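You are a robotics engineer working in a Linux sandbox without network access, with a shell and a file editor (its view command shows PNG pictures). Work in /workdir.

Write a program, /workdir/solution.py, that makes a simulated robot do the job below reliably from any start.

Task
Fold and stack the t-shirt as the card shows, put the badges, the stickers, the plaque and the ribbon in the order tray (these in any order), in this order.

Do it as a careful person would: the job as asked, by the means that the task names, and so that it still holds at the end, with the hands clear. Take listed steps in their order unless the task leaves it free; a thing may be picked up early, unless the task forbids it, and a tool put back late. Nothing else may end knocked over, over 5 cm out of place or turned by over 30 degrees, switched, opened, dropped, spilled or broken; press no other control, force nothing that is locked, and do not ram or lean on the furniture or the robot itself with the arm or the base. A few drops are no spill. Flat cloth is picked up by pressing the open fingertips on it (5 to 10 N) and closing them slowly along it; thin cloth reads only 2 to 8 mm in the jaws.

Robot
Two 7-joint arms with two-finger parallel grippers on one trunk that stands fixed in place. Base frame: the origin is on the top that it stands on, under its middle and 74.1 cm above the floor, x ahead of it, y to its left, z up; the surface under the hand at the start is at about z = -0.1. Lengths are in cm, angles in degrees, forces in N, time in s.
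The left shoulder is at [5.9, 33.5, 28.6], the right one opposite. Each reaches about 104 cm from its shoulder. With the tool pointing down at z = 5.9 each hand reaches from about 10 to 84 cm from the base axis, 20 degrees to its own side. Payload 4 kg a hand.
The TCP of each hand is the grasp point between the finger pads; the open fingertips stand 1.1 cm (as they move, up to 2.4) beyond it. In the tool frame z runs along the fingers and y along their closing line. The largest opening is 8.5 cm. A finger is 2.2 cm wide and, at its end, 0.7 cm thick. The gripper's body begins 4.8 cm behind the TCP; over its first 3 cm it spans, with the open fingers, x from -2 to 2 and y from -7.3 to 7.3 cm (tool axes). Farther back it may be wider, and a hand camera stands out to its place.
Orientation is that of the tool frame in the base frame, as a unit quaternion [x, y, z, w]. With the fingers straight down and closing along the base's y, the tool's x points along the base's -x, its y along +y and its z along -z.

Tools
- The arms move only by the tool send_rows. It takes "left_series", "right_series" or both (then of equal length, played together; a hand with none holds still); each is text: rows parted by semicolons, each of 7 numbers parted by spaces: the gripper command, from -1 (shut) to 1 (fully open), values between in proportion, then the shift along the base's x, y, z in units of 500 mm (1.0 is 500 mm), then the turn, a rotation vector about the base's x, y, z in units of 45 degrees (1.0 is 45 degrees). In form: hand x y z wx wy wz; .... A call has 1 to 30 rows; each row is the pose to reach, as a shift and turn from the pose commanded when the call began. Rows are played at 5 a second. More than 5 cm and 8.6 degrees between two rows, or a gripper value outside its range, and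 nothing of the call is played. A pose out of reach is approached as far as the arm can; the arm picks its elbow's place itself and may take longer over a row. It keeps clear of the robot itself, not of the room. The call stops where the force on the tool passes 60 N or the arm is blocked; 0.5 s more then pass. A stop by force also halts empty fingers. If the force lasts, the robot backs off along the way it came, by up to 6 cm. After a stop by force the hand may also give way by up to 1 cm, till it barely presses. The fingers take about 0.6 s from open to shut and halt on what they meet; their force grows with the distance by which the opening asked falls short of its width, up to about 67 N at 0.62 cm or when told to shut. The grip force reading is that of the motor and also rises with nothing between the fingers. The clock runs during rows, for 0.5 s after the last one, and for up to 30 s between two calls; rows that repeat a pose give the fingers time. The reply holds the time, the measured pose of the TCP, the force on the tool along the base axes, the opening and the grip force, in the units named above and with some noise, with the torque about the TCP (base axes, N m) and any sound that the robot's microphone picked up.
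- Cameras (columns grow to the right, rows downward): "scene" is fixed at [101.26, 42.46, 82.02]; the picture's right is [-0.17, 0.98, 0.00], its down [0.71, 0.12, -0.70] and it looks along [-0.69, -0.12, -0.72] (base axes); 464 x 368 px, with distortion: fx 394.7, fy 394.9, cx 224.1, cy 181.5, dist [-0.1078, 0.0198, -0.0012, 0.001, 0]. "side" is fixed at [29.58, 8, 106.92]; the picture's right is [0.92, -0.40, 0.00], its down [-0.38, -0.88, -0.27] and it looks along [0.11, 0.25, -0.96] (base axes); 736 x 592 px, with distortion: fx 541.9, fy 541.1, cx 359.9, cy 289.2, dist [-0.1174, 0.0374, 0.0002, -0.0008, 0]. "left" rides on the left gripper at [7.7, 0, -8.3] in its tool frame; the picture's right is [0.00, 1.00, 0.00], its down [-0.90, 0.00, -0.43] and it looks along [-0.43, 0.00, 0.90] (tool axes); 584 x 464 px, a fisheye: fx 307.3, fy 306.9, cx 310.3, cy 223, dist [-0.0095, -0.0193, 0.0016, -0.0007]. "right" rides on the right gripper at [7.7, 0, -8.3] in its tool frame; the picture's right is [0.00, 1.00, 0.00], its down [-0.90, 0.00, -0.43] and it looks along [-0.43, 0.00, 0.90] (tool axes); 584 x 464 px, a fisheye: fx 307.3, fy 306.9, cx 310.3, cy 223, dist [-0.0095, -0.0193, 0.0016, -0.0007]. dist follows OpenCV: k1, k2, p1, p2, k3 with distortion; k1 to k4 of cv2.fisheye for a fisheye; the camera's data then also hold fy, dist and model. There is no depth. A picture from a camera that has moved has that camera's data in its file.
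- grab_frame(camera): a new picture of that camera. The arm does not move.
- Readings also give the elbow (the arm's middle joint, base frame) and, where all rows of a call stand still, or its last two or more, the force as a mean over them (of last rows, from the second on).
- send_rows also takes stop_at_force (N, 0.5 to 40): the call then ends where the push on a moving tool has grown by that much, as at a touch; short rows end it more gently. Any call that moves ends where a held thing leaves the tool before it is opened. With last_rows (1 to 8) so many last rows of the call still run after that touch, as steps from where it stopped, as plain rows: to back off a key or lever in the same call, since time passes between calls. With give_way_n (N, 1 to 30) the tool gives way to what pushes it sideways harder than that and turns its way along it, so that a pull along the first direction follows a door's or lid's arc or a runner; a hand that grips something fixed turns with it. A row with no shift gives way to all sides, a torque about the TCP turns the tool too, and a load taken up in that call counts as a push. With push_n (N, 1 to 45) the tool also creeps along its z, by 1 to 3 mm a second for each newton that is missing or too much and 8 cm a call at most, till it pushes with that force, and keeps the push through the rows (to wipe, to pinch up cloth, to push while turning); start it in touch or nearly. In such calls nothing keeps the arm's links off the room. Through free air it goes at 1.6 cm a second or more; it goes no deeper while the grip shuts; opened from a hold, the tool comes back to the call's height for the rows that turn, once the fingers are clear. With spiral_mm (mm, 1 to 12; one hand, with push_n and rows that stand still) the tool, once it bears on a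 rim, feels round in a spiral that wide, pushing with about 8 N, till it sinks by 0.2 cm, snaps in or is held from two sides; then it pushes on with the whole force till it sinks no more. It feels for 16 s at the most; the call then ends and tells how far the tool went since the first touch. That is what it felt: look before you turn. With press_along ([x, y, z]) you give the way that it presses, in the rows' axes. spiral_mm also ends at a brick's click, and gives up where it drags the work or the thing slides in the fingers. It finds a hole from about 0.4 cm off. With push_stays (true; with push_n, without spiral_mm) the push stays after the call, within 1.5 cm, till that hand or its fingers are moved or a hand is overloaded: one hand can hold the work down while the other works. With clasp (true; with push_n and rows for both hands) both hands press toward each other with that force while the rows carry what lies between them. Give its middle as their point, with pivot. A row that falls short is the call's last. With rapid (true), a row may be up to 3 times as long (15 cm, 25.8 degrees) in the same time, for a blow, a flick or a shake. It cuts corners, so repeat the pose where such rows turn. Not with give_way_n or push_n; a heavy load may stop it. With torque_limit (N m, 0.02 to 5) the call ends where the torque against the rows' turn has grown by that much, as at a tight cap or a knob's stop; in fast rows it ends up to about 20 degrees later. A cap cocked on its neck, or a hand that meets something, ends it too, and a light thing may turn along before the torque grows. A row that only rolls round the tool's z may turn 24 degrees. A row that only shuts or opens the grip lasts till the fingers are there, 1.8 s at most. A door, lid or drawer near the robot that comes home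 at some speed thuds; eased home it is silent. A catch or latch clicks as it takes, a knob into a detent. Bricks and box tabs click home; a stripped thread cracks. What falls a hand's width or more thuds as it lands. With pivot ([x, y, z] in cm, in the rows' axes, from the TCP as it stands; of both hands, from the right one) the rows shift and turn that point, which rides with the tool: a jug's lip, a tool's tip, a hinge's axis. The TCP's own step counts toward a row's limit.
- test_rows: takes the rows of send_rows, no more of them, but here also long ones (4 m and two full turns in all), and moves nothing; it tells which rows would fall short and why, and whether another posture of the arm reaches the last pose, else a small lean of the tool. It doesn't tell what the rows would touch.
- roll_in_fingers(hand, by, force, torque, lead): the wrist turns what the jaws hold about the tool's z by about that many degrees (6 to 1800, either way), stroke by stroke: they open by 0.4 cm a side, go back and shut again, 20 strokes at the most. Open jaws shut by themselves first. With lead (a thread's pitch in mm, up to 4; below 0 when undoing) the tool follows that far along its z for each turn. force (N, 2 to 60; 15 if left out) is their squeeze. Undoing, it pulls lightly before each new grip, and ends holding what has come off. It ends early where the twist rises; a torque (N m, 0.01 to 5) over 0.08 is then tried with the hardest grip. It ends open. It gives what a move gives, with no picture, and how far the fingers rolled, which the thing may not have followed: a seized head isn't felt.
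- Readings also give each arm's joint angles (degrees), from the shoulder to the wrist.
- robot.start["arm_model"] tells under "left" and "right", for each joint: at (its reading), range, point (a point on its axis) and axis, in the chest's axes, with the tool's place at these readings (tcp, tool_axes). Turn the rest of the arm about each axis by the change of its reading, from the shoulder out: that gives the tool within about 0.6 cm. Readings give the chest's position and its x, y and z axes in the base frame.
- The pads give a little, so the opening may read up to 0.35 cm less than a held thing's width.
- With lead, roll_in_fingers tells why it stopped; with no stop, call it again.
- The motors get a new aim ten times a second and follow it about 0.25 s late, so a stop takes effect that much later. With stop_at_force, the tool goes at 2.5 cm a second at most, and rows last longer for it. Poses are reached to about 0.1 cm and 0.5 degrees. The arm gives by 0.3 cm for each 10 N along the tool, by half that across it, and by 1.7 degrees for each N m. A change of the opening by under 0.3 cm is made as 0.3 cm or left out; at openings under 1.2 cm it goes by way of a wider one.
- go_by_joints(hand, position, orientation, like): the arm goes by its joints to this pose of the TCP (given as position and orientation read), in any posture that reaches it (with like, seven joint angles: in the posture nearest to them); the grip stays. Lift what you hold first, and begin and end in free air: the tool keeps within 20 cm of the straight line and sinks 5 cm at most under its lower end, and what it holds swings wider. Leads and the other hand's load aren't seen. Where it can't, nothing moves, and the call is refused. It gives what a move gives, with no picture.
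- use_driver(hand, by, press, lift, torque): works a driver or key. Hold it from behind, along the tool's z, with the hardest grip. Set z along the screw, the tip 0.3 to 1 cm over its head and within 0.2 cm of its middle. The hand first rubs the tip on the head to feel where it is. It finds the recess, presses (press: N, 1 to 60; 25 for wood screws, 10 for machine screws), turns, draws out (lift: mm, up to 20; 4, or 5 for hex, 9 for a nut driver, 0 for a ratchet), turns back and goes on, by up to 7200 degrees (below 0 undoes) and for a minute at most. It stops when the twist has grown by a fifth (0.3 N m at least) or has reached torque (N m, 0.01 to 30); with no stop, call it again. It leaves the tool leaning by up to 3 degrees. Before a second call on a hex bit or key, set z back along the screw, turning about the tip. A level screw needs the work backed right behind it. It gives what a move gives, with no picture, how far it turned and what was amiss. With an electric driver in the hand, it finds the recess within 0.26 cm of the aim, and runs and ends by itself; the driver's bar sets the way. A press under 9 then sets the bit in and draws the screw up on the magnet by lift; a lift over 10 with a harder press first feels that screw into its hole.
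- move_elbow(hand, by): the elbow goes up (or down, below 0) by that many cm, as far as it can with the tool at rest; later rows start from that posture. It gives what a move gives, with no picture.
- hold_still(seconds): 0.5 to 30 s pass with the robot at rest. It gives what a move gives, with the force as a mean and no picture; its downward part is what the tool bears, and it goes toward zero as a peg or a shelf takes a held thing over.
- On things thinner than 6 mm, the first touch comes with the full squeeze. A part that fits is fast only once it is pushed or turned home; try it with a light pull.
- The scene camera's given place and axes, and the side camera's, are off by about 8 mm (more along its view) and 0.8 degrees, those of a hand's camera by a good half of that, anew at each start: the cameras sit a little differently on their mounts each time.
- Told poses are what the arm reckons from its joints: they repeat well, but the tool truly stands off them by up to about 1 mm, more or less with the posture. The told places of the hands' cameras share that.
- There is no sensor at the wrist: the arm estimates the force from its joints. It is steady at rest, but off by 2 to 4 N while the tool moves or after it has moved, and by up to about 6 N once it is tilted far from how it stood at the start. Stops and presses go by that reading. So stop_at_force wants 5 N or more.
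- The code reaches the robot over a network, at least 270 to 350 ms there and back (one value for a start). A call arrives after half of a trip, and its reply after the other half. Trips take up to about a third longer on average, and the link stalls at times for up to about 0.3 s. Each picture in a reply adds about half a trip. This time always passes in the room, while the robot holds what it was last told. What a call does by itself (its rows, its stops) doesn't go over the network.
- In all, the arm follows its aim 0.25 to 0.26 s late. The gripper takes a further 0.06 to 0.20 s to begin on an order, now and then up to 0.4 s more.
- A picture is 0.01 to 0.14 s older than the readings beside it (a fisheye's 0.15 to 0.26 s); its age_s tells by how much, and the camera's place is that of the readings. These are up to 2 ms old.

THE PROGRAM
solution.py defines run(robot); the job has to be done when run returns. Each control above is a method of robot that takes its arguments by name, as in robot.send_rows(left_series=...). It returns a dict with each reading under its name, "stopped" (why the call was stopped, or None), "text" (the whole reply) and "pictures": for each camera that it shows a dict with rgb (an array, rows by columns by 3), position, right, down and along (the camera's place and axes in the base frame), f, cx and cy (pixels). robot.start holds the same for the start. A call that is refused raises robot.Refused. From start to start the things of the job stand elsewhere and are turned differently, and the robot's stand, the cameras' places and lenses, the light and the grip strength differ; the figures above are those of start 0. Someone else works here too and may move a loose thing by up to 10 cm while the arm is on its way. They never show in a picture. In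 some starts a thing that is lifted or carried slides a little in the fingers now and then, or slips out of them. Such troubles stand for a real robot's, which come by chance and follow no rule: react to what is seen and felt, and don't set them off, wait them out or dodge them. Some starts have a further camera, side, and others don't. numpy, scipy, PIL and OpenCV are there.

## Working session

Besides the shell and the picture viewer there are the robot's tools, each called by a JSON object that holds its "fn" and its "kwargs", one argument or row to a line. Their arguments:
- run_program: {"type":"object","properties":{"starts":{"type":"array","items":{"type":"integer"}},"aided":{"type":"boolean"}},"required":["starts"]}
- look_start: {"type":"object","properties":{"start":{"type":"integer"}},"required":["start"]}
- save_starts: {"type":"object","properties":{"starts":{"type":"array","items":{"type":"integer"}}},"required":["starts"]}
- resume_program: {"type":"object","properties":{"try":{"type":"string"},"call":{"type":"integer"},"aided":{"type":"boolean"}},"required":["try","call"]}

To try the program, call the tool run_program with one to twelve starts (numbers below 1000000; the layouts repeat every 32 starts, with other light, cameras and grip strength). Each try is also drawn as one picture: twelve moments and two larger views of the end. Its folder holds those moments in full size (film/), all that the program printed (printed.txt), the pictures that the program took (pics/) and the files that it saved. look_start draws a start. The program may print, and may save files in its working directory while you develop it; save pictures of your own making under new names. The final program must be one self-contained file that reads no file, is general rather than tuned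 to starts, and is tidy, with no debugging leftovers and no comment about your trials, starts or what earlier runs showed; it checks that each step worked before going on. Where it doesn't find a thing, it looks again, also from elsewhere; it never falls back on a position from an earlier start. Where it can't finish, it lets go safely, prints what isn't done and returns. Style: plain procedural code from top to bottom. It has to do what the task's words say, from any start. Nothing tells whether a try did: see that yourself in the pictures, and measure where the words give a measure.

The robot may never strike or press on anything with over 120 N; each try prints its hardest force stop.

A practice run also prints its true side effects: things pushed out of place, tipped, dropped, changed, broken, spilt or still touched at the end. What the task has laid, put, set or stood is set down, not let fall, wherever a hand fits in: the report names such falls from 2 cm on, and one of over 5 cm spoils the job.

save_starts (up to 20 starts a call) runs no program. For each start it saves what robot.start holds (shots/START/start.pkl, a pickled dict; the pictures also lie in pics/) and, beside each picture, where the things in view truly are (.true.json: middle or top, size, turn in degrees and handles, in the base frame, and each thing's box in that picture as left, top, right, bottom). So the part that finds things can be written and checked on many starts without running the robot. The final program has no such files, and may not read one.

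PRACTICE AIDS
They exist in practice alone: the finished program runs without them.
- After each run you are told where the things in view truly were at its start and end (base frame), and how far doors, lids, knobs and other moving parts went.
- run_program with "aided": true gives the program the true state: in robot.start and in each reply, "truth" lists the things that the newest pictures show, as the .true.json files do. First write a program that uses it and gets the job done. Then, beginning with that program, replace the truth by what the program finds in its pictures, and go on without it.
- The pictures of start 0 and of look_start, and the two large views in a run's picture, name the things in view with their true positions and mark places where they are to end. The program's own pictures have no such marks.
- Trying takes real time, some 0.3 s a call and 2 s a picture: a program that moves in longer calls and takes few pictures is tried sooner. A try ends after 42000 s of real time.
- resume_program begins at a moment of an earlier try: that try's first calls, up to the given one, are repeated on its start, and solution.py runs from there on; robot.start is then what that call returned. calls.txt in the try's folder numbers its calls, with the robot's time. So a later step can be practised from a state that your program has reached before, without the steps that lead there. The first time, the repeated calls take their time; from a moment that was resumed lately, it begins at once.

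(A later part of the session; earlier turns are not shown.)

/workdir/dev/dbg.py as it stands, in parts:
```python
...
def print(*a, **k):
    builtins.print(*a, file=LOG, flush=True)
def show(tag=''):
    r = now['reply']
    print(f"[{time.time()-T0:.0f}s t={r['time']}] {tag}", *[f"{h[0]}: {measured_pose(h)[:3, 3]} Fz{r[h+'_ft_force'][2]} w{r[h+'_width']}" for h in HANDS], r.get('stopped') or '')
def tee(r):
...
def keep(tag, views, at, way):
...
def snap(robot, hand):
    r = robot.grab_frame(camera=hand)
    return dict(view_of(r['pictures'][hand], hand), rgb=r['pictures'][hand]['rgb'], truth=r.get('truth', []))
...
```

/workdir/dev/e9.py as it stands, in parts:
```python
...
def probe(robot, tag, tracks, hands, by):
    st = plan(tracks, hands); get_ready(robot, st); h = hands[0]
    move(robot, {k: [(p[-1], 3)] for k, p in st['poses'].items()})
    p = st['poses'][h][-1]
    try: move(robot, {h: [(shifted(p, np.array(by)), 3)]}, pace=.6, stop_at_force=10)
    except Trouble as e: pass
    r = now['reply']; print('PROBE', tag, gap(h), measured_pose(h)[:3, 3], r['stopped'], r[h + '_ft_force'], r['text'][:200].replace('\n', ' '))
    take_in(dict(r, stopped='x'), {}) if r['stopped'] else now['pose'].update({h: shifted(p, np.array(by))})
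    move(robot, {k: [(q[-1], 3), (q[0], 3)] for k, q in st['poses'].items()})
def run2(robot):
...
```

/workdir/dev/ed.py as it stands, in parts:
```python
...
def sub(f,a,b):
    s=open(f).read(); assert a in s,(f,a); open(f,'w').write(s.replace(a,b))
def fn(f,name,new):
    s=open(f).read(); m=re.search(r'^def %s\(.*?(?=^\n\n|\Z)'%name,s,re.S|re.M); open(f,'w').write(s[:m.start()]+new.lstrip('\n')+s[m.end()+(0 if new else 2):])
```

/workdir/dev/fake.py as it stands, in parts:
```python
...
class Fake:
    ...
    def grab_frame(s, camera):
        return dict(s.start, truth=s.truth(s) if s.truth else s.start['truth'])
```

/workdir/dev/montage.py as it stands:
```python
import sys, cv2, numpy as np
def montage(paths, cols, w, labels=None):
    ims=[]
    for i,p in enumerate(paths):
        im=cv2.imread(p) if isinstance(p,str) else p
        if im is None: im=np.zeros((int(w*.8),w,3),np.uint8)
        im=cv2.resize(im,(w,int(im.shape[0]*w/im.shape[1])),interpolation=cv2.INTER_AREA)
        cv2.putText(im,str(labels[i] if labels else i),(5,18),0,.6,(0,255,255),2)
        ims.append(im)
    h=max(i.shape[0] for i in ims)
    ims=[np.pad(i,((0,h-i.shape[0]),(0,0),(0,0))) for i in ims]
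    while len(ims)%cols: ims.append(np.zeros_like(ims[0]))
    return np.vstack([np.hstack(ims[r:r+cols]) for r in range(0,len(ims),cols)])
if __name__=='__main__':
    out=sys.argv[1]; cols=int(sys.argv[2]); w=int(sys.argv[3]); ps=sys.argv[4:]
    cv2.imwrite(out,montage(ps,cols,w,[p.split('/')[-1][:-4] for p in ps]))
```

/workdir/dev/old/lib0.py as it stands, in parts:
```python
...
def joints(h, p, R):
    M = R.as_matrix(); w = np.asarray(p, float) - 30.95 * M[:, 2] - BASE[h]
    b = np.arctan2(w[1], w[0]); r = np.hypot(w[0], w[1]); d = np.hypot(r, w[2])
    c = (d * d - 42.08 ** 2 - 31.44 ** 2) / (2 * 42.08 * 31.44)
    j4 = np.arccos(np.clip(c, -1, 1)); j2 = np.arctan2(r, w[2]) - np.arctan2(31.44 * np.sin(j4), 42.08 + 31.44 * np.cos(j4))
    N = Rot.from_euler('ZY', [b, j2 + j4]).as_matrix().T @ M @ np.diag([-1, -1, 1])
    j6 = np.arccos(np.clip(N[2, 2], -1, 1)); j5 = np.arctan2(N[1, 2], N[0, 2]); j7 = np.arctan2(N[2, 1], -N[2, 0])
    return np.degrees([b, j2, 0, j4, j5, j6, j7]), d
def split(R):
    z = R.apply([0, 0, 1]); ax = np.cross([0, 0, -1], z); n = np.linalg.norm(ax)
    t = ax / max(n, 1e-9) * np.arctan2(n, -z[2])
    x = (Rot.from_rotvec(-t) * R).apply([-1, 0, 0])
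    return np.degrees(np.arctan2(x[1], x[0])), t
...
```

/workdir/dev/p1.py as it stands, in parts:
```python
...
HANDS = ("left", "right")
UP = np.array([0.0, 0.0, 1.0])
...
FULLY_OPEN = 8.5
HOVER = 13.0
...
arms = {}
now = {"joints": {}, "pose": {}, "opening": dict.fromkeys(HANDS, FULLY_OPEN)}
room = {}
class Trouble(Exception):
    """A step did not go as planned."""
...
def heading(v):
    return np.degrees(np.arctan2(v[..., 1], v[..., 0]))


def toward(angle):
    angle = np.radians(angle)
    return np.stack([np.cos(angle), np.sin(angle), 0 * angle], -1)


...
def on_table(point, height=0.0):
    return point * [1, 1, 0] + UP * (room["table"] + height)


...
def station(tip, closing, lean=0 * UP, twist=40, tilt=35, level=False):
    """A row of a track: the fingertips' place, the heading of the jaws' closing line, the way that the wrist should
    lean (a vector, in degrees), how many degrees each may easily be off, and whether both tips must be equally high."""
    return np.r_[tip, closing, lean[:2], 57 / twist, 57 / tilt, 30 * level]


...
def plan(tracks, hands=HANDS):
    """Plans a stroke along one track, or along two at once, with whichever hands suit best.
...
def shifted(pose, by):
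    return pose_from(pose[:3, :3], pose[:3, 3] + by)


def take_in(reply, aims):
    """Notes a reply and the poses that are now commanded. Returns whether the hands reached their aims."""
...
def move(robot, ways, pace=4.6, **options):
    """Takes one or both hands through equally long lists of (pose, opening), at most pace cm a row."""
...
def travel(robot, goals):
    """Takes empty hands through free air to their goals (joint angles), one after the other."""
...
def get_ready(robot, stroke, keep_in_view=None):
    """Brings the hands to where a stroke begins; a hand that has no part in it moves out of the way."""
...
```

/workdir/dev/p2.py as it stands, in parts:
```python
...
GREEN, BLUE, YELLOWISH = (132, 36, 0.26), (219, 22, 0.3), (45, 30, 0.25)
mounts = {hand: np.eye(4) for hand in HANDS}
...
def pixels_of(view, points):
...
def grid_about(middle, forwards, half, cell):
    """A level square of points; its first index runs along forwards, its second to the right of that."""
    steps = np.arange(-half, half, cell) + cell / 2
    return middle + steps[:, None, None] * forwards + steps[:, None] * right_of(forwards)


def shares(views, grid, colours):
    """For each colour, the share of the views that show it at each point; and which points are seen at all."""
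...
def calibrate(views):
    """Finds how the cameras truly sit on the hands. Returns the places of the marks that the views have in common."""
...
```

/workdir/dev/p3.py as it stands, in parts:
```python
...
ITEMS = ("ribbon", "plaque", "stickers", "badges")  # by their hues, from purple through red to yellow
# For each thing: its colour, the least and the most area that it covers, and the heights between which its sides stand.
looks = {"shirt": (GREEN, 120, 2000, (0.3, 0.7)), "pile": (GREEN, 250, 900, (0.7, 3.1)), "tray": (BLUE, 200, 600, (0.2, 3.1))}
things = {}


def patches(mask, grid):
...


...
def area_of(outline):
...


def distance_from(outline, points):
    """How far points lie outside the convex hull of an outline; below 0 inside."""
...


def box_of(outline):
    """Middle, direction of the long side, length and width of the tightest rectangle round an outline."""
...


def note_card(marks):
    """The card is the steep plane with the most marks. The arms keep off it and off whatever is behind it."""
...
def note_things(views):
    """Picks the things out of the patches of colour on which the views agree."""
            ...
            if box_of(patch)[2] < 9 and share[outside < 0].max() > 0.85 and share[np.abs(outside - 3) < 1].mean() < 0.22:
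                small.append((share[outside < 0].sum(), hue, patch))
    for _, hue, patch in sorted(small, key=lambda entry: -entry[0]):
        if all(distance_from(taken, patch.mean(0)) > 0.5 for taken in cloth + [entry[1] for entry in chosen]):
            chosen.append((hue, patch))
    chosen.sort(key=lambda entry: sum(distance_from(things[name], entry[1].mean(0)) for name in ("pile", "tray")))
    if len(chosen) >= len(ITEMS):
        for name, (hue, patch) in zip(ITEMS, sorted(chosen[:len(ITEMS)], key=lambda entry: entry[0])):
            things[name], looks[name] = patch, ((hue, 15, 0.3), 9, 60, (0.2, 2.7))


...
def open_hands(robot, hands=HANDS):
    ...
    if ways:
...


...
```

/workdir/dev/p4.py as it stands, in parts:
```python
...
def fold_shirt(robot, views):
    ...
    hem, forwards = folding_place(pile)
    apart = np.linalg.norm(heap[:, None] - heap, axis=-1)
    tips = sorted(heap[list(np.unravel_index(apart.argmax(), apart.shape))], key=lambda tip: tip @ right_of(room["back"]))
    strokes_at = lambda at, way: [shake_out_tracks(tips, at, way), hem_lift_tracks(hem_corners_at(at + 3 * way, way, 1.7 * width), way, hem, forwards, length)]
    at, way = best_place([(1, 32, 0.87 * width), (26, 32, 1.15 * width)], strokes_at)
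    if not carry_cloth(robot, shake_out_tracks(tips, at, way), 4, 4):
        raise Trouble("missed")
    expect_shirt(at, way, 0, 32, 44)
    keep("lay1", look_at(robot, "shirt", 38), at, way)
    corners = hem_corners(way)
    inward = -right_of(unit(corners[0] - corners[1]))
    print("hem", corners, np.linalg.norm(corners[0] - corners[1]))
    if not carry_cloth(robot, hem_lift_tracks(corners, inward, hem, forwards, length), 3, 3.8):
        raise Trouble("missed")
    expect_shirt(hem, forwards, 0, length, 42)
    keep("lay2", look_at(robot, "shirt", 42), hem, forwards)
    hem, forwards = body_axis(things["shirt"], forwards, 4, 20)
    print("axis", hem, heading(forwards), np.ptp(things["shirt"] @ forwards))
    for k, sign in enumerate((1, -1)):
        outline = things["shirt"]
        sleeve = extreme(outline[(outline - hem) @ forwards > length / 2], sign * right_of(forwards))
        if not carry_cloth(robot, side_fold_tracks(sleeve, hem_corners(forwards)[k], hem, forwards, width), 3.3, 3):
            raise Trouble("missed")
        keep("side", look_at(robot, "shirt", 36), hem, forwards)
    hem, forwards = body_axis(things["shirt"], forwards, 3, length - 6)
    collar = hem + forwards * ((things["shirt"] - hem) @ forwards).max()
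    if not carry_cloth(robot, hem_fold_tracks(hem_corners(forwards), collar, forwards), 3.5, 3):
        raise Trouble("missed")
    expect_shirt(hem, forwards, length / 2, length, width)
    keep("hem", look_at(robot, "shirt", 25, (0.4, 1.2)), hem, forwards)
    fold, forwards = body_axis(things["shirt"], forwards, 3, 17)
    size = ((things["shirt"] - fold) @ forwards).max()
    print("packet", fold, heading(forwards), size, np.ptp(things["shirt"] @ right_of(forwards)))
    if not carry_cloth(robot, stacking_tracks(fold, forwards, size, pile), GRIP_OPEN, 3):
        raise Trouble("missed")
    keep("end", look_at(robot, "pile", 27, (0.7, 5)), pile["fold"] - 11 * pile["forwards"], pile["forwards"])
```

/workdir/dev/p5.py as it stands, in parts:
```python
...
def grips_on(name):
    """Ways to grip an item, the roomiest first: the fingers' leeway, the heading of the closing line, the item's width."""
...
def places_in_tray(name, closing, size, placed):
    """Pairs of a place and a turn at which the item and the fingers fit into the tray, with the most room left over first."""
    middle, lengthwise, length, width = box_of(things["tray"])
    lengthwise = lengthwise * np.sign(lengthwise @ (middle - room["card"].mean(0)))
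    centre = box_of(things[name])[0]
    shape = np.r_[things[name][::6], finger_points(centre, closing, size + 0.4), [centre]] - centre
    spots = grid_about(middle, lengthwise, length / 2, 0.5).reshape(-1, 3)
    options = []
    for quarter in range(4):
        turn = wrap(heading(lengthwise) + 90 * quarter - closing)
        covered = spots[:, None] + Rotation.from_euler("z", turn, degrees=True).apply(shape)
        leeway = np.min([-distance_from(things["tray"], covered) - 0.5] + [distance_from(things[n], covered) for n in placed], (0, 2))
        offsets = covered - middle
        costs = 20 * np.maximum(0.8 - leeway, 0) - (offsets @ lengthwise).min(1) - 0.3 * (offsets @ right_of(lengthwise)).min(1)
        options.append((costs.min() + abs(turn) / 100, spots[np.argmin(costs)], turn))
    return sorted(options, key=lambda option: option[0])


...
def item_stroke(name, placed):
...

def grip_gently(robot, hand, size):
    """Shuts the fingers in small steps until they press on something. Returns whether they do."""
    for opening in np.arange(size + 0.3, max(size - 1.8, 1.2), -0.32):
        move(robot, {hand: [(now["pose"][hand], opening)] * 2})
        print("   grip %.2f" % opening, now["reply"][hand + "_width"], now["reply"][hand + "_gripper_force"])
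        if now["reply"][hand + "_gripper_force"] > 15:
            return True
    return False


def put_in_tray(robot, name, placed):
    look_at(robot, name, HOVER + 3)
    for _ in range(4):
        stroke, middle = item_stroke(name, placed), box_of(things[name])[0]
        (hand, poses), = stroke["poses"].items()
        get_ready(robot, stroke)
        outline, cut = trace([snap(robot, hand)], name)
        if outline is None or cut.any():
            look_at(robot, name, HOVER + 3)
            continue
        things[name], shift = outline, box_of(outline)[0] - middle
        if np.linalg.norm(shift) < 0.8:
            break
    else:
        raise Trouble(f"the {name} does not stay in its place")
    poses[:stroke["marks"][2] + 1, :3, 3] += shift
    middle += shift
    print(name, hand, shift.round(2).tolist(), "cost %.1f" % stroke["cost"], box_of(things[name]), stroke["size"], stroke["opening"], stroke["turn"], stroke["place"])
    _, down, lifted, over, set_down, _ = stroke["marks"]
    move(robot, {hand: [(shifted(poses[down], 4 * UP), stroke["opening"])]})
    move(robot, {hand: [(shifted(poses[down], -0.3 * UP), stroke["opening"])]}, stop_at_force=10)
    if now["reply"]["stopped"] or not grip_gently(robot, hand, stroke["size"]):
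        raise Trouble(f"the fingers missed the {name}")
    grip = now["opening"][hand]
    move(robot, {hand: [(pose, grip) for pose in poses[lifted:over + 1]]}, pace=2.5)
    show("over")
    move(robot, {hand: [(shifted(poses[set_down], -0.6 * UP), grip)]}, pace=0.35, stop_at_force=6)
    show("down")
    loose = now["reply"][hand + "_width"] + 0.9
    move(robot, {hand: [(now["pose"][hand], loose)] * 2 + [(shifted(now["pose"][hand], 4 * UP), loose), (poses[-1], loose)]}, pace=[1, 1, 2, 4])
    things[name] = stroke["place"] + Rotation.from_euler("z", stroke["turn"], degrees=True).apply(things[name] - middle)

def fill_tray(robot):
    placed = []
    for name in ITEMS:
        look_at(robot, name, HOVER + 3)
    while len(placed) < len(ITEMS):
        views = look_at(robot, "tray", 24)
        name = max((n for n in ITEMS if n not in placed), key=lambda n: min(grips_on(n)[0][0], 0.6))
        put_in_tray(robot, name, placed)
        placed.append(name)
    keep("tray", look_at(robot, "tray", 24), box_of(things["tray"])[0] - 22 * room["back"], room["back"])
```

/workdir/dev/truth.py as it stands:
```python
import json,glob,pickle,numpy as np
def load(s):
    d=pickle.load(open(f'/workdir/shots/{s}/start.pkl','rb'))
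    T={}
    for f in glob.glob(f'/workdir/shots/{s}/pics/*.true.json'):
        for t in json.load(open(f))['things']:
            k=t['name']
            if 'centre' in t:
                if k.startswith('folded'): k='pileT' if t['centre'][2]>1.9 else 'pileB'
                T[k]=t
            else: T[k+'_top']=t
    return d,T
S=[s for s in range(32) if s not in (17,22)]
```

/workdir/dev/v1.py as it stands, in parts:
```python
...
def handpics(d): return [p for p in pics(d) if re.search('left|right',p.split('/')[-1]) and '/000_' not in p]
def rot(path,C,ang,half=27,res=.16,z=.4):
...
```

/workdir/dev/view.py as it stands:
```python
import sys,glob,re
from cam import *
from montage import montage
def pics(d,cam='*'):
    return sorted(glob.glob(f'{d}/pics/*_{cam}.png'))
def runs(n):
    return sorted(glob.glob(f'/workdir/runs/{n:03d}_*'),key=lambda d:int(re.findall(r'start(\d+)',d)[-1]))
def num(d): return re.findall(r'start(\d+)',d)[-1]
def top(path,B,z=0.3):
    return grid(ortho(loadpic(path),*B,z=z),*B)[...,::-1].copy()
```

```bash
cd /workdir/runs; for s in 11 28 26; do cut -c1-230 012_start$s/log.txt; echo; done; head -3 012_start19/log.txt | cut -c1-230; grep -c grip 012_start19/log.txt
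```

```text
[26s t=30.7] surveyed l: [30.  -6.1 36. ] Fz0.2 w8.5 r: [ 30.  -44.1  36. ] Fz-0.1 w8.5 
touch left [35.18, 6.34, -0.04999999999999982] [0.0, 0.0] 0.1 stopped in row 17 (left hand): the force on the tool changed by as much as was asked; the commanded pose now lies on the row's line, as far along as the tool got
table -0.04999999999999982 [[0.0, 2.8], [0.0, 3.0], [0.0, 1.9], [0.0, 2.6], [0.0, 2.8]]
PROBE trunk (np.float64(-2.2), [12, 1]) [ 9. -0.  2.] None [0.5, 1.4, -1.4] time: 53.1 left_position: [8.96, -0.01, 4.4] left_orientation: [0.708, 0.707, 0.0, 0.0] left_ft_force: [0.5, 1.4, -1.4] left_ft_torque: [-0.11, 0.03, -0.1
[40s t=55.7] TROUBLE an arm fell short of its aim l: [22.9  0.  16. ] Fz-0.9 w3.01 r: [ 30.  -44.1  36. ] Fz0.0 w8.5 

[29s t=31.6] surveyed l: [30.  -9.2 36. ] Fz-1.0 w8.51 r: [ 30.  -47.2  36. ] Fz-0.3 w8.51 
touch left [31.51980665412304, -0.7466342272916873, -0.8799759930619948] [0.0014264122331353762, -0.004239225136064322] 3.1 stopped in row 21 (left hand): the force on the tool changed by as much as was asked; the commanded pose n
table -0.8814024052951301 [[-0.9, 2.1], [-0.9, 2.2], [-0.9, 1.2], [-0.9, 1.6], [-0.9, 2.0]]
ribbon right [-0.07, -0.08, 0.0] cost 0.1 (array([ 49.3, -50.1,  -0.9]), array([0., 1., 0.]), 3.9000015258789062, 3.799999237060547) 3.8275169063221295 6.02751690632213 8.530172348022461 [ 57.5 -33.3  -0.9]
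   grip 4.13 4.16 0.4
   grip 3.81 4.16 24.2
[71s t=93.0] over l: [30.6 12.9 22.9] Fz-1.3 w8.49 r: [ 57.4 -33.3   4.5] Fz0.2 w4.16 
[74s t=97.1] down l: [30.6 12.9 22.9] Fz-1.2 w8.49 r: [ 57.5 -33.3  -0.1] Fz1.1 w4.16 stopped in row 16 (right hand): the force on the tool changed by as much as was asked; the commanded pose now lies on the row's line, as far alo
plaque right [-0.38, -0.18, 0.0] cost 0.1 (array([ 45.1, -45.9,  -0.9]), array([0.7, 0.7, 0. ]), 5.976647853851318, 3.780064344406128) 3.5645165455119425 5.764516545511943 22.186771392822266 [ 59.  -27.7  -0.9]
   grip 3.86 3.84 0.0
   grip 3.54 3.52 0.0
   grip 3.22 3.24 0.0
   grip 2.90 2.92 0.1
   grip 2.58 2.65 0.0
   grip 2.26 2.23 0.1
   grip 1.94 1.91 0.1
[97s t=133.6] TROUBLE the fingers missed the plaque l: [30.6 12.9 22.9] Fz-1.1 w8.49 r: [ 45.1 -45.9  -0.5] Fz-0.8 w1.91 

[25s t=29.9] surveyed l: [30.  45.5 36. ] Fz-2.5 w8.52 r: [30.   7.6 36. ] Fz-0.7 w8.52 
touch right [33.646605378218844, -4.653394621781157, -0.7099951985547652] [0.001414425742148387, 0.001414425742148387] 1.0 stopped in row 20 (right hand): the force on the tool changed by as much as was asked; the commanded pose n
table -0.7114096242969136 [[-0.7, 2.3], [-0.7, 2.5], [-0.7, 1.3], [-0.7, 1.9], [-0.7, 2.1]]
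ribbon left [0.15, -0.19, 0.0] cost 0.2 (array([54.1, 52.6, -0.7]), array([0.9, 0.4, 0. ]), 4.06964635848999, 4.069644927978516) 4.013917933943894 6.213917933943894 -50.05609321594238 [41.3 54.2 -0.7]
   grip 4.31 4.32 0.1
   grip 3.99 4.32 16.5
[67s t=90.1] over l: [41.3 54.2  4.7] Fz-2.7 w4.32 r: [33.6 -4.6 16. ] Fz-0.8 w8.52 
[70s t=94.1] down l: [41.3 54.2  0.1] Fz-0.5 w4.32 r: [33.6 -4.6 16. ] Fz-0.8 w8.52 stopped in row 16 (left hand): the force on the tool changed by as much as was asked; the commanded pose now lies on the row's line, as far along 
plaque left [0.49, -0.46, 0.0] cost 0.1 (array([50. , 45.8, -0.7]), array([-0.8,  0.6,  0. ]), 6.6579179763793945, 4.186805248260498) 3.883859389811491 6.083859389811491 -25.69369125366211 [37.6 58.7 -0.7]
   grip 4.18 4.2 0.1
   grip 3.86 4.12 16.0
[92s t=124.2] over l: [37.6 58.7  4.7] Fz-1.6 w4.12 r: [33.6 -4.6 16. ] Fz-0.7 w8.52 
[94s t=126.8] down l: [37.7 58.8  2.6] Fz-2.3 w4.12 r: [33.6 -4.6 16. ] Fz-0.8 w8.52 stopped in row 9 (left hand): the force on the tool changed by as much as was asked; the commanded pose now lies on the row's line, as far along 
[119s t=155.3] TROUBLE the stickers does not stay in its place l: [41.7 38.  12.3] Fz-1.9 w8.52 r: [33.6 -4.6 16. ] Fz-0.8 w8.52 

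[29s t=31.6] surveyed l: [30.  -9.6 36. ] Fz0.4 w8.53 r: [ 30.1 -47.6  36. ] Fz0.1 w8.53 
touch left [31.693394621781156, 0.8333946217811561, -0.7999951985547651] [0.001414425742148387, 0.001414425742148387] 1.8 stopped in row 21 (left hand): the force on the tool changed by as much as was asked; the commanded pose now
table -0.8014096242969134 [[-0.8, 1.9], [-0.8, 2.4], [-0.8, 1.3], [-0.8, 1.7]]
13
```

View /workdir/runs/012_start19/k00_tray.png

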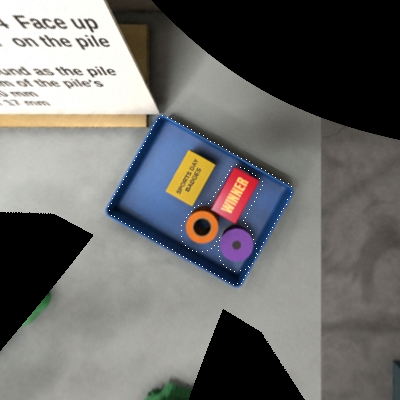

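```bash
cd /workdir/dev; cat > t14.py <<'EOF'
exec(open('off.py').read())
C=pickle.load(open('/tmp/C.pkl','rb')); R=[]; ims=[]
for s,(V,T,P,M,z) in C.items():
    for h in HANDS:
        vs=[v for v in sum(V.values(),[]) if v['hand']==h]
        g=np.array([np.log(v['grey']+12.) for v in vs]); e=cv2.GaussianBlur(g.mean(0).astype('f'),(0,0),1.2)
        R.append((s,h,e,M[h],vs[0]))
grad=lambda e:np.dstack([cv2.Sobel(e,-1,1,0),cv2.Sobel(e,-1,0,1)])
ref=grad(R[10][2]); X=[]
for s,h,e,M,v in R:
    row=[]
    for x0,x1 in ((160,220),(400,460)):
        r=cv2.matchTemplate(grad(e)[225:370,x0-35:x1+35],ref[260:335,x0:x1],cv2.TM_CCORR_NORMED); y,x=np.unravel_index(r.argmax(),r.shape)
        row.append(((x0+x1)/2+x-35,297+y-35))
    X.append(row)
X=np.array(X); pickle.dump({(r[0],r[1]):x for r,x in zip(R,X)},open('/tmp/X.pkl','wb'))
def check(Ms):
    def res(p):
        out=[]
        for (s,h,e,_,v),M,x in zip(R,Ms,X):
            mounts[h]=M; out.append(pixels_of(dict(v,told=np.eye(4)),p.reshape(2,3))-x)
        return np.ravel(out)
    r=optimize.least_squares(lambda p:np.r_[res(p),100*(p[3]-p[0]-9.9)],[-5,3,12,5,3,12.]); E=res(r.x).reshape(-1,2,2)*r.x[2]/307
    return np.c_[E.mean(1),(E[:,1,0]-E[:,0,0])*r.x[2]/9.9]
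np.set_printoptions(precision=2)
print(check([np.eye(4)]*len(R)).std(0)); E=check([r[3] for r in R]); print(E.std(0))
for k in range(0,len(R),2): print(R[k][0],E[k],E[k+1])
EOF
python3 t14.py
```

```text
[0.08 0.08 0.05]
[0.1  0.09 0.1 ]
0 [0.09 0.16 0.06] [-0.1   0.06  0.1 ]
1 [ 0.16 -0.12 -0.06] [-0.12  0.07  0.13]
4 [ 0.02 -0.02 -0.01] [-0.09 -0.03 -0.02]
9 [0.14 0.22 0.12] [-0.1  -0.07  0.12]
10 [ 0.03  0.   -0.08] [-0.07  0.02 -0.17]
13 [ 0.1   0.02 -0.17] [-0.14 -0.05  0.03]
18 [0.12 0.03 0.09] [-0.12 -0.12 -0.17]
19 [ 0.06 -0.   -0.01] [-0.14  0.01 -0.03]
21 [ 0.07 -0.13 -0.16] [-0.09  0.06 -0.1 ]
25 [ 0.1  -0.05 -0.03] [-0.04 -0.13 -0.03]
26 [ 0.18 -0.02  0.09] [-0.06  0.1   0.15]
28 [ 0.09 -0.04 -0.07] [-0.08 -0.03 -0.06]
```

```bash
cd /workdir/dev; cat > t15.py <<'EOF'
exec(open('off.py').read())
C=pickle.load(open('/tmp/C.pkl','rb')); X=pickle.load(open('/tmp/X.pkl','rb')); ims=[];L=[]
np.set_printoptions(precision=2)
for s,(V,T,P,M,z) in C.items():
    for h in HANDS:
        vs=[v for v in sum(V.values(),[]) if v['hand']==h]
        if s in(0,1,9,10,26): print(s,h,X[s,h].ravel(),vs[0]['lens'][:2].ravel(),M[h][:3,3],Rotation.from_matrix(M[h][:3,:3]).as_rotvec(degrees=True)); ims.append(np.uint8(np.clip(np.mean([v['rgb'] for v in vs],0)*1.8,0,255))[240:,100:520]); L.append(f'{s}{h}')
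cv2.imwrite('a.png',montage(ims,4,420,L))
EOF
python3 t15.py
```

```text
0 left [192. 310. 441. 307.] [307.3   0.  310.3   0.  306.9 223. ] [-0.29 -0.44  1.36] [-0.31  0.04  0.21]
0 right [199. 299. 428. 298.] [307.3   0.  310.3   0.  306.9 223. ] [-0.01 -0.12  0.18] [0.09 0.19 0.08]
1 left [197. 291. 409. 292.] [307.3   0.  310.3   0.  306.9 223. ] [ 0.23  0.04 -1.17] [-0.19  0.05 -0.01]
1 right [190. 303. 426. 304.] [307.3   0.  310.3   0.  306.9 223. ] [ 0.23 -0.24  0.66] [ 0.08  0.27 -0.27]
9 left [183. 297. 430. 296.] [307.3   0.  310.3   0.  306.9 223. ] [0.06 0.12 1.18] [0.49 0.14 0.07]
9 right [195. 301. 415. 302.] [307.3   0.  310.3   0.  306.9 223. ] [ 0.36 -0.17 -0.35] [ 0.36  0.29 -0.23]
10 left [215. 290. 443. 287.] [307.3   0.  310.3   0.  306.9 223. ] [-0.81  0.33 -0.13] [ 0.13 -0.22 -0.07]
10 right [183. 298. 432. 298.] [307.3   0.  310.3   0.  306.9 223. ] [0.16 0.07 1.  ] [-0.23  0.51  0.04]
26 left [201. 279. 427. 277.] [307.3   0.  310.3   0.  306.9 223. ] [-0.3   0.63 -0.12] [-0.74 -0.02  0.12]
26 right [203. 296. 421. 297.] [307.3   0.  310.3   0.  306.9 223. ] [-0.07 -0.27 -0.43] [-0.13  0.4  -0.34]
```

View /workdir/dev/a.png

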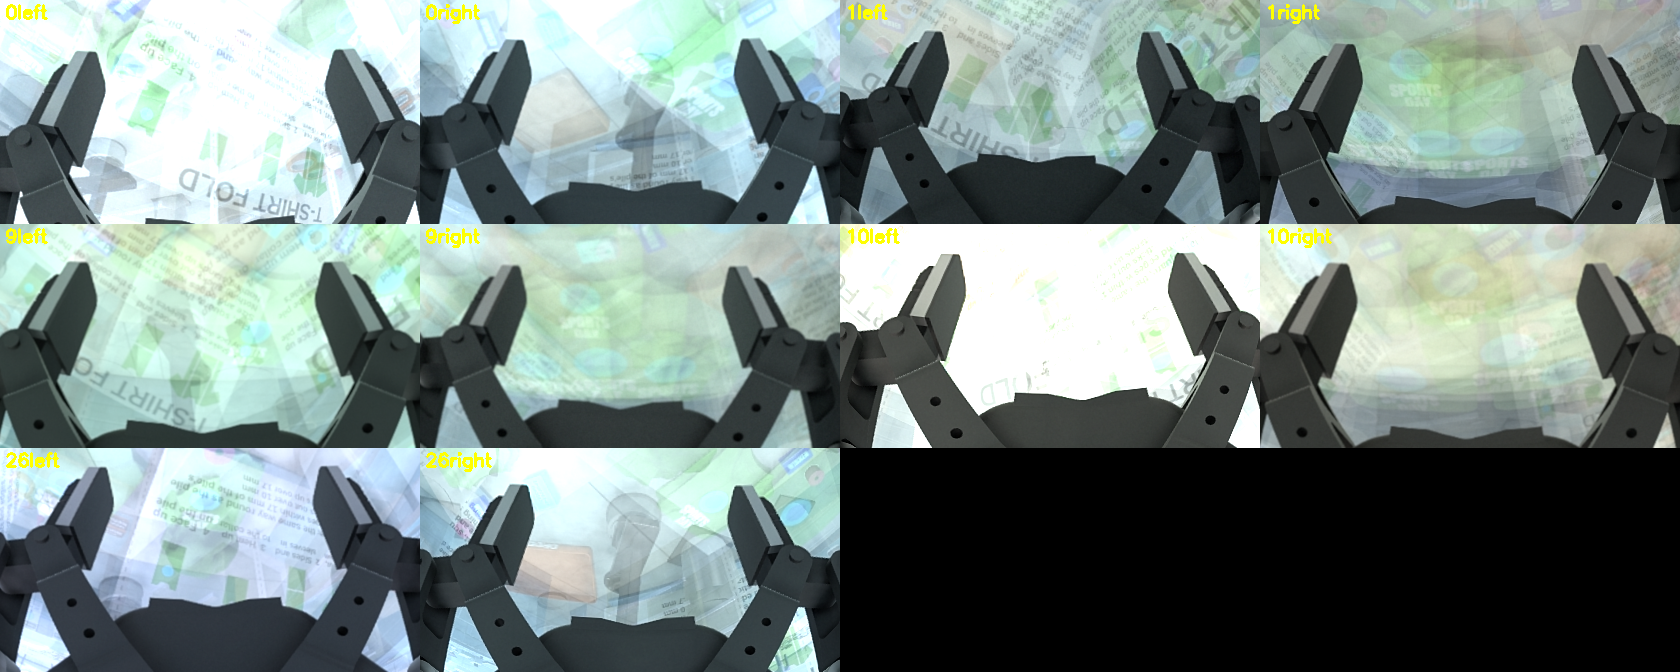

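```bash
cd /workdir/dev; cat > t16.py <<'EOF'
from v1 import *
from montage import montage
ims=[];L=[]
for s,c in ((26,(47,43)),(28,(43,-43))):
    for p in handpics(f'/workdir/runs/012_start{s}')[8:]:
        ims.append(rot(p,c,0,11,.1,1.5)); L.append(p.split('/')[-1][:5])
cv2.imwrite('a.png',montage(ims,8,220,L))
EOF
python3 t16.py
```

```text
(no output)
```

View /workdir/dev/a.png

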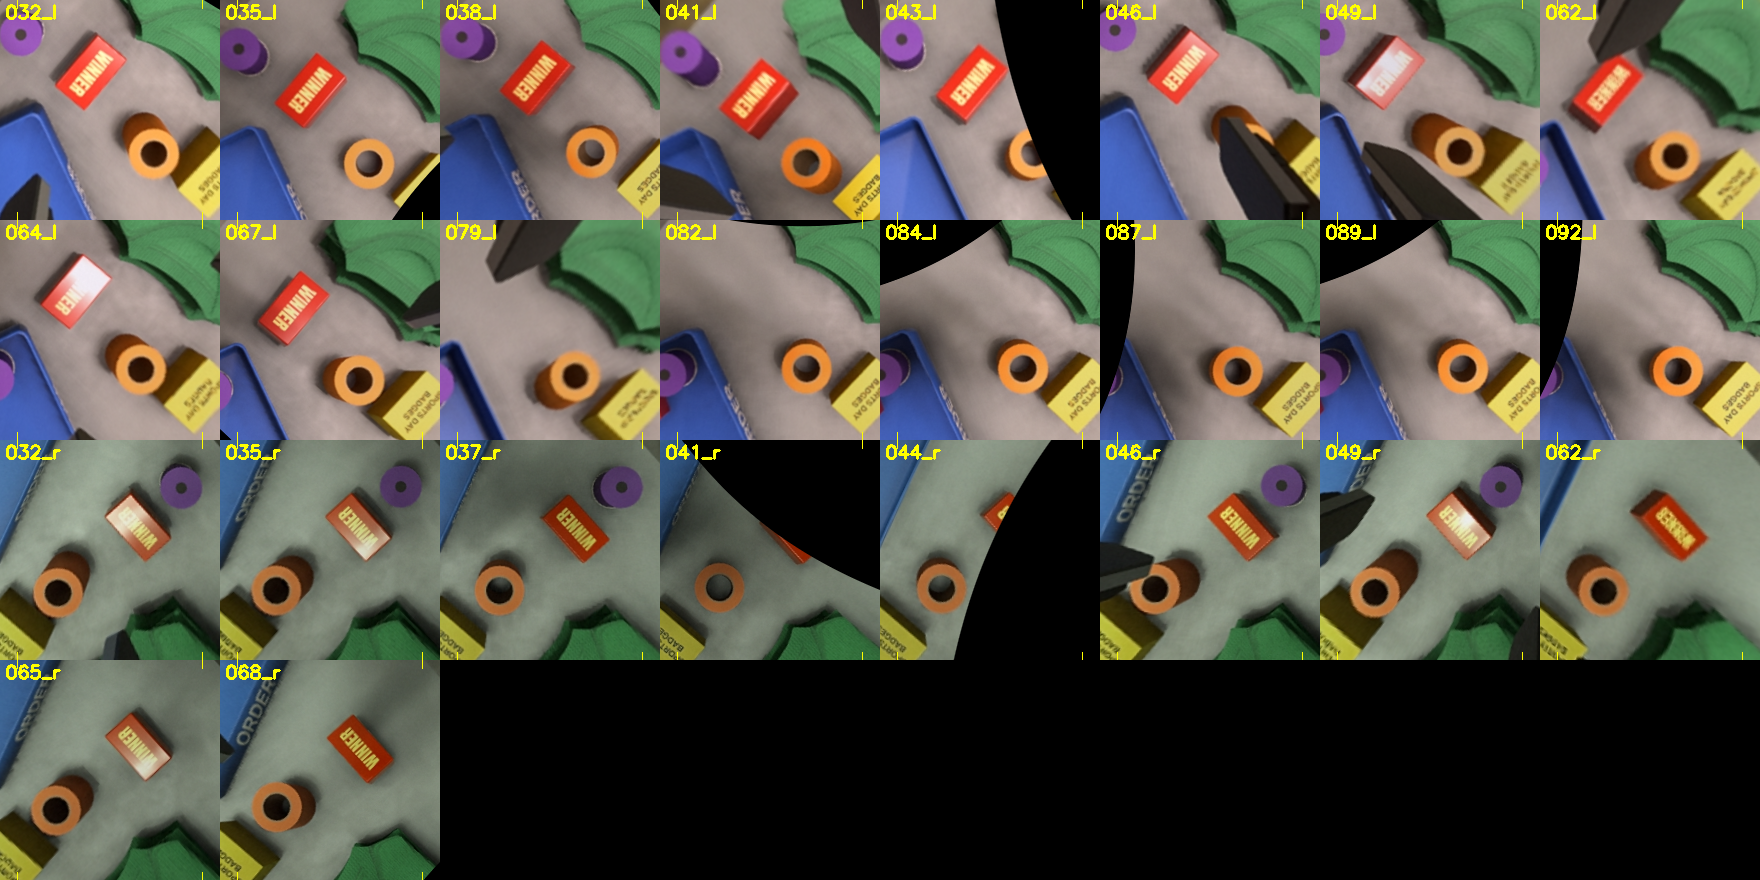

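```bash
cd /workdir/dev; python3 - <<'EOF'
from ed import *
sub('p3.py','''and the heights between which its sides stand.
looks = {"shirt": (GREEN, 120, 2000, (0.3, 0.7)), "pile": (GREEN, 250, 900, (0.7, 3.1)), "tray": (BLUE, 200, 600, (0.2, 3.1))}''','''and the height of its outline.
looks = {"shirt": (GREEN, 120, 2000, 0.4), "pile": (GREEN, 250, 900, 3.0), "tray": (BLUE, 200, 600, 3.1)}''')
sub('p3.py','9, 60, (0.2, 2.7))','9, 60, 2.5)')
fn('p3.py','survey','''
def plan_round(spot, closing, rolls, hands=HANDS, leans=np.zeros((4, 2))):
    """A stroke that rolls a hand above a spot, so that its camera looks from several sides."""
    strokes = [plan([[station(spot, closing + way * roll, lean, twist=60, tilt=20) for roll, lean in zip(rolls, leans)]], hands) for way in (1, -1)]
    effort = lambda stroke: stroke["cost"] + sum(np.abs(joints[0] - now["joints"][h]).max() for h, joints in stroke["joints"].items()) / 300
    return min(strokes, key=effort)


def look_round(robot, stroke):
    (hand, poses), = stroke["poses"].items()
    views = [snap(robot, hand)]
    for start, end in zip(stroke["marks"], stroke["marks"][1:]):
        move(robot, {hand: [(pose, FULLY_OPEN) for pose in poses[start + 1:end + 1]]})
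        views.append(snap(robot, hand))
    return views


def survey(robot):
    """Looks all round with both hands, from further places if need be. Returns the views."""
    views = [snap(robot, hand) for hand in HANDS]
    between = np.mean([now["pose"][hand][1, 3] for hand in HANDS])
    for ahead, aside, height in ((30, between, 36), (36, between / 3, 42), (28, 1.4 * between, 42)):
        rounds = {}
        for hand, sign in zip(HANDS, (1, -1)):
            spot, leans = np.array([ahead, aside + 19 * sign, height]), np.array([[0, 0], [-14, 0], [0, 0], [-8, -10 * sign]])
            stroke = plan_round(spot, heading(spot - arms[hand]["foot"]) + 90, FOUR_SIDES, [hand], leans)
            if stroke["cost"] < 10:
                rounds[hand] = stroke
        travel(robot, {hand: stroke["joints"][hand][0] for hand, stroke in rounds.items()})
        for stroke in rounds.values():
            views += look_round(robot, stroke)
        note_card(calibrate(views))
        if "card" in room:
            note_things(views)
        if ITEMS[0] in things:
            return views
    raise Trouble("not all things of the job are to be seen")
''')
sub('p3.py','things = {}\n','things = {}\nFOUR_SIDES, TWO_SIDES = (135, 45, -45, -135), (45, -45)\n')
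fn('p3.py','trace','''
def trace(views, name, height=None):
    """A thing's outline near its last known place, or None; and whether all of it is seen."""
    colour, least, most, usual = looks[name]
    last, _, length, _ = box_of(things[name])
    grid = grid_about(on_table(last, height or usual), toward(0), length / 2 + 16, 0.1 if name in ITEMS else 0.15)
    (share,), seen = shares(views, grid, [colour])
    found = [p for p in patches(share > min(0.5 + 0.03 * len(views), 0.75), grid) if least / 2 < area_of(p) < most]
    if name in ITEMS:
        found = [p for p in found if all(distance_from(things[n], p.mean(0)) > -0.5 for n in ITEMS + ("pile",) if n != name)]
    if not found:
        return None, False
    outline = min(found, key=lambda p: (np.linalg.norm(p.mean(0) - last) + 10) / area_of(p))
    rim = grid[seen & ~ndimage.binary_erosion(seen, iterations=2)]
    return outline, area_of(outline) > least and np.sum(cKDTree(rim).query(outline)[0] < 0.2) < 3
''')
fn('p3.py','look_at','''
def look_at(robot, name, above, rolls=FOUR_SIDES, height=None):
    """Measures a thing's outline from above, with further looks until all of it is seen. Returns the views."""
    last, lengthwise, _, _ = box_of(things[name])
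    views, aim = [], last
    open_hands(robot)
    for attempt in range(6):
        stroke = plan_round(on_table(aim, above), heading(lengthwise) + 45, rolls)
        if stroke["cost"] < 20:
            get_ready(robot, stroke)
            views += look_round(robot, stroke)
        outline, whole = trace(views, name, height) if views else (None, False)
        if outline is None:
            views, aim, above = [], last + 10 * toward(137.0 * attempt), min(above + 6, 42)
        elif whole and np.linalg.norm(box_of(outline)[0] - aim) < above / 4 or attempt >= 2:
            things[name] = outline
            return views
        else:
            views, aim, rolls = [], box_of(outline)[0], FOUR_SIDES
    raise Trouble(f"the {name} cannot be found")


def has_moved(view, name):
    """Whether a view shows that a thing no longer lies where it was measured."""
    colour, _, _, height = looks[name]
    middle, _, length, _ = box_of(things[name])
    grid = grid_about(on_table(middle, height), toward(0), length / 2 + 4, 0.2)
    (shown,), seen = shares([view], grid, [(colour[0], 70, 0.15)])
    inside = seen & (distance_from(things[name], grid) < -0.3)
    print("   fill", name, inside.sum(), "%.2f" % shown[inside].mean())
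    return inside.sum() > 50 and shown[inside].mean() < 0.6
''')
sub('p4.py','look_at(robot, "shirt", 38)','look_at(robot, "shirt", 38, TWO_SIDES)')
sub('p4.py','look_at(robot, "shirt", 42)','look_at(robot, "shirt", 42, TWO_SIDES)')
sub('p4.py','look_at(robot, "shirt", 36)','look_at(robot, "shirt", 38, TWO_SIDES)')
sub('p4.py','"shirt", 25, (0.4, 1.2))','"shirt", 25, TWO_SIDES, 0.9)')
sub('p4.py','"pile", 27, (0.7, 5))','"pile", 27, TWO_SIDES, 4.8)')
s=open('p5.py').read(); a=s.index('def grip_gently')
open('p5.py','w').write(s[:a].replace('np.maximum(0.8 - leeway, 0)','np.maximum(1.2 - leeway, 0) ** 2')+'''def grip_gently(robot, hand, size):
    """Shuts the fingers in small steps until they press on something. Returns whether that has the expected size."""
    for opening in np.arange(size + 0.3, max(size - 1.2, 1.2), -0.32):
        move(robot, {hand: [(now["pose"][hand], opening)] * 2})
        if now["reply"][hand + "_gripper_force"] > 15:
            print("   grip %.2f" % opening, now["reply"][hand + "_width"], now["reply"][hand + "_gripper_force"])
            return now["reply"][hand + "_width"] < size + 0.9
    return False


def let_go_and_rise(robot, hand):
    pose, loose = now["pose"][hand], min(max(now["reply"][hand + "_width"] + 0.9, 2), FULLY_OPEN)
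    rise = max(room["table"] + HOVER - pose[2, 3], 1) * UP
    move(robot, {hand: [(pose, loose)] * 3 + [(shifted(pose, rise / 3), loose), (shifted(pose, rise), loose)]}, pace=[1, 1, 1, 2, 4])


def put_in_tray(robot, name, placed):
    """One try at taking an item to a free place in the tray."""
    stroke, middle = item_stroke(name, placed), box_of(things[name])[0]
    (hand, poses), = stroke["poses"].items()
    _, down, lifted, over, set_down, _ = stroke["marks"]
    print(name, hand, "cost %.1f" % stroke["cost"], middle, np.array(box_of(things[name])[2:] + (stroke["size"], stroke["opening"], stroke["turn"])), stroke["place"])
    get_ready(robot, stroke)
    move(robot, {hand: [(shifted(poses[down], 4.5 * UP), FULLY_OPEN)]})
    if has_moved(snap(robot, hand), name):
        raise Trouble(f"the {name} has been moved")
    move(robot, {hand: [(shifted(poses[down], 4.5 * UP), stroke["opening"])]})
    move(robot, {hand: [(shifted(poses[down], -0.3 * UP), stroke["opening"])]}, stop_at_force=10)
    if now["reply"]["stopped"] or not grip_gently(robot, hand, stroke["size"]):
        raise Trouble(f"the fingers missed the {name}")
    grip = now["opening"][hand]
    move(robot, {hand: [(pose, grip) for pose in poses[lifted:over + 1]]}, pace=2.5)
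    if has_moved(snap(robot, hand), "tray"):
        move(robot, {hand: [(pose, grip) for pose in poses[over:lifted - 1:-1]]}, pace=2.5)
        set_down = down
    else:
        things[name] = stroke["place"] + Rotation.from_euler("z", stroke["turn"], degrees=True).apply(things[name] - middle)
    move(robot, {hand: [(shifted(poses[set_down], -0.5 * UP), grip)]}, pace=0.35, stop_at_force=6)
    show("down")
    let_go_and_rise(robot, hand)


def in_tray(name):
    return distance_from(things["tray"], things[name]).max() < 0.3


def fill_tray(robot):
    for name in ITEMS:
        look_at(robot, name, HOVER + 3)
    for _ in range(3 * len(ITEMS)):
        views = look_at(robot, "tray", 24, TWO_SIDES)
        placed = [name for name in ITEMS if in_tray(name)]
        if len(placed) == len(ITEMS):
            keep("tray", views, box_of(things["tray"])[0] - 22 * room["back"], room["back"])
            return
        name = max((n for n in ITEMS[::-1] if n not in placed), key=lambda n: min(grips_on(n)[0][0], 0.6))
        try:
            put_in_tray(robot, name, placed)
        except Trouble as trouble:
            print("Trying again:", trouble)
            for hand in HANDS:
                let_go_and_rise(robot, hand)
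        look_at(robot, name, HOVER + 3)
    raise Trouble("not all things would go into the tray")
''')
sub('e9.py',"""    take_in(dict(r, stopped='x'), {}) if r['stopped'] else now['pose'].update({h: shifted(p, np.array(by))})
""","")
sub('e9.py',"r['text'][:200].replace('\\n', ' '))","r['text'][-250:].replace('\\n', ' ')); robot.grab_frame(camera='side'); robot.grab_frame(camera='scene')")
sub('e9.py',"""    fill_tray""","""        probe(robot, 'hands2', [A(35, 30, 90), A(35, 8, 90)], ['left', 'right'], [0, -16, 0])
        probe(robot, 'column2', [A(20, 22, 140)], ['right'], [-11, 9, 0])
        probe(robot, 'trunk high', [[station(np.array([17, 5, k]), 90, twist=5, tilt=5) for k in (26, 20)]], ['left'], [-17, -5, 0])
    fill_tray""")
sub('dbg.py',"r.get('stopped') or '')","(r.get('stopped') or '')[:70])")
EOF
./mk.sh p1.py p2.py p3.py p4.py p5.py dbg.py e9.py
```

```text
(no output)
```

{"fn": "run_program", "kwargs": {
  "starts": [11,28,26],
  "aided": true
}}

```text
start 11: the program ran to its end; ended at 797 s after 403 calls; force stops 0; side effects: none; picture: runs/013_start11/film.png
truly, at the start (base frame, cm): green t-shirt middle [29.7, -10.0, 3.2], its own corners (two of the hem, then the upper outer ends) [[22.7, -13.8, 0.1], [28.9, -10.0, 0.1], [38.3, -16.9, 0.1], [21.5, -5.4, 0.1]], the middle of its top edge [38.2, -8.6, 0.5], 20% lying open; badges middle [31.2, -39.1, 1.4], turned 3.0 degrees; order tray top [49.3, -44.0, 0.4], turned -87.0 degrees; stickers middle [35.2, -47.8, 1.5], turned -79.0 degrees; plaque middle [33.4, -57.1, 1.0], turned -25.0 degrees; ribbon middle [23.8, -64.1, 1.3], turned -82.0 degrees; order tray middle [49.3, -44.0, 1.4], turned -87.0 degrees; folded green t-shirt middle [13.1, -50.8, 3.0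]; folded green t-shirt middle [13.5, -50.1, 1.0]
truly, at the end (base frame, cm): green t-shirt middle [29.7, -10.0, 3.2], its own corners (two of the hem, then the upper outer ends) [[22.7, -13.8, 0.1], [28.9, -10.0, 0.1], [38.3, -16.9, 0.1], [21.5, -5.4, 0.1]], the middle of its top edge [38.2, -8.6, 0.5], 20% lying open; badges middle [31.3, -39.7, 1.4], turned 4.0 degrees; order tray top [49.3, -44.0, 0.4], turned -87.0 degrees; stickers middle [35.2, -47.8, 1.5], turned -79.0 degrees; plaque middle [33.4, -57.1, 1.0], turned -25.0 degrees; ribbon middle [23.8, -64.1, 1.3], turned -82.0 degrees; order tray middle [49.3, -44.0, 1.4], turned -87.0 degrees; folded green t-shirt middle [13.1, -50.8, 3.0]; folded green t-shirt middle [13.5, -50.1, 1.0]

start 28: the program ran to its end; ended at 318 s after 161 calls; force stops 0; side effects: none; picture: runs/013_start28/film.png
truly, at the start (base frame, cm): green t-shirt middle [15.8, -13.0, 2.3], its own corners (two of the hem, then the upper outer ends) [[9.0, -17.0, -0.7], [15.0, -13.0, -0.7], [24.7, -19.5, -0.8], [7.4, -8.6, -0.8]], the middle of its top edge [24.3, -11.2, -0.4], 21% lying open; badges middle [34.0, -32.7, 0.6], turned 49.0 degrees; order tray top [52.4, -27.7, -0.5], turned -25.0 degrees; stickers middle [39.3, -38.0, 0.7], turned -56.0 degrees; plaque middle [45.2, -45.8, 0.2], turned 42.0 degrees; ribbon middle [49.3, -50.1, 0.4], turned -44.0 degrees; folded green t-shirt middle [24.4, -50.1, 2.1]; folded green t-shirt middle [24.4, -49.3, 0.1]; order tray middle [52.4, -27.7, 0.5], turned -25.0 degrees
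truly, at the end (base frame, cm): green t-shirt middle [15.8, -13.0, 2.3], its own corners (two of the hem, then the upper outer ends) [[9.0, -17.0, -0.7], [15.0, -13.0, -0.7], [24.7, -19.5, -0.8], [7.4, -8.6, -0.8]], the middle of its top edge [24.3, -11.2, -0.4], 21% lying open; badges middle [55.9, -31.8, 1.0], turned 65.0 degrees; order tray top [52.4, -27.7, -0.5], turned -25.0 degrees; stickers middle [50.7, -29.0, 1.0], turned -61.0 degrees; plaque middle [49.1, -22.7, 0.6], turned 65.0 degrees; ribbon middle [59.1, -26.2, 0.8], turned -115.0 degrees; order tray middle [52.4, -27.7, 0.5], turned -25.0 degrees; folded green t-shirt middle [24.4, -50.1, 2.1]; folded green t-shirt middle [24.4, -49.3, 0.1]

start 26: the program ran to its end; ended at 317 s after 165 calls; force stops 0; side effects: none; picture: runs/013_start26/film.png
truly, at the start (base frame, cm): green t-shirt middle [24.1, 11.9, 2.5], its own corners (two of the hem, then the upper outer ends) [[28.8, 5.5, -0.6], [24.1, 11.2, -0.6], [29.6, 21.5, -0.6], [20.6, 3.1, -0.6]], the middle of its top edge [21.4, 20.2, -0.2], 20% lying open; badges middle [39.6, 33.4, 0.8], turned 136.0 degrees; order tray top [33.4, 53.3, -0.3], turned 25.0 degrees; stickers middle [42.5, 39.6, 0.9], turned 59.0 degrees; plaque middle [50.0, 45.6, 0.3], turned 140.0 degrees; ribbon middle [54.1, 52.8, 0.6], turned 60.0 degrees; order tray middle [33.4, 53.3, 0.7], turned 25.0 degrees; folded green t-shirt middle [59.1, 30.0, 2.3]; folded green t-shirt middle [58.3, 29.9, 0.3]
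truly, at the end (base frame, cm): green t-shirt middle [24.1, 11.9, 2.5], its own corners (two of the hem, then the upper outer ends) [[28.8, 5.5, -0.6], [24.1, 11.2, -0.6], [29.6, 21.5, -0.6], [20.6, 3.1, -0.6]], the middle of its top edge [21.4, 20.2, -0.2], 20% lying open; badges middle [33.1, 55.7, 1.2], turned 115.0 degrees; order tray top [33.4, 53.4, -0.3], turned 25.0 degrees; stickers middle [40.2, 54.7, 1.3], turned 54.0 degrees; plaque middle [29.2, 49.1, 0.7], turned -155.0 degrees; ribbon middle [26.6, 53.3, 1.0], turned 55.0 degrees; order tray middle [33.4, 53.4, 0.7], turned 25.0 degrees; folded green t-shirt middle [59.1, 30.0, 2.3]; folded green t-shirt middle [58.3, 29.9, 0.3]
```

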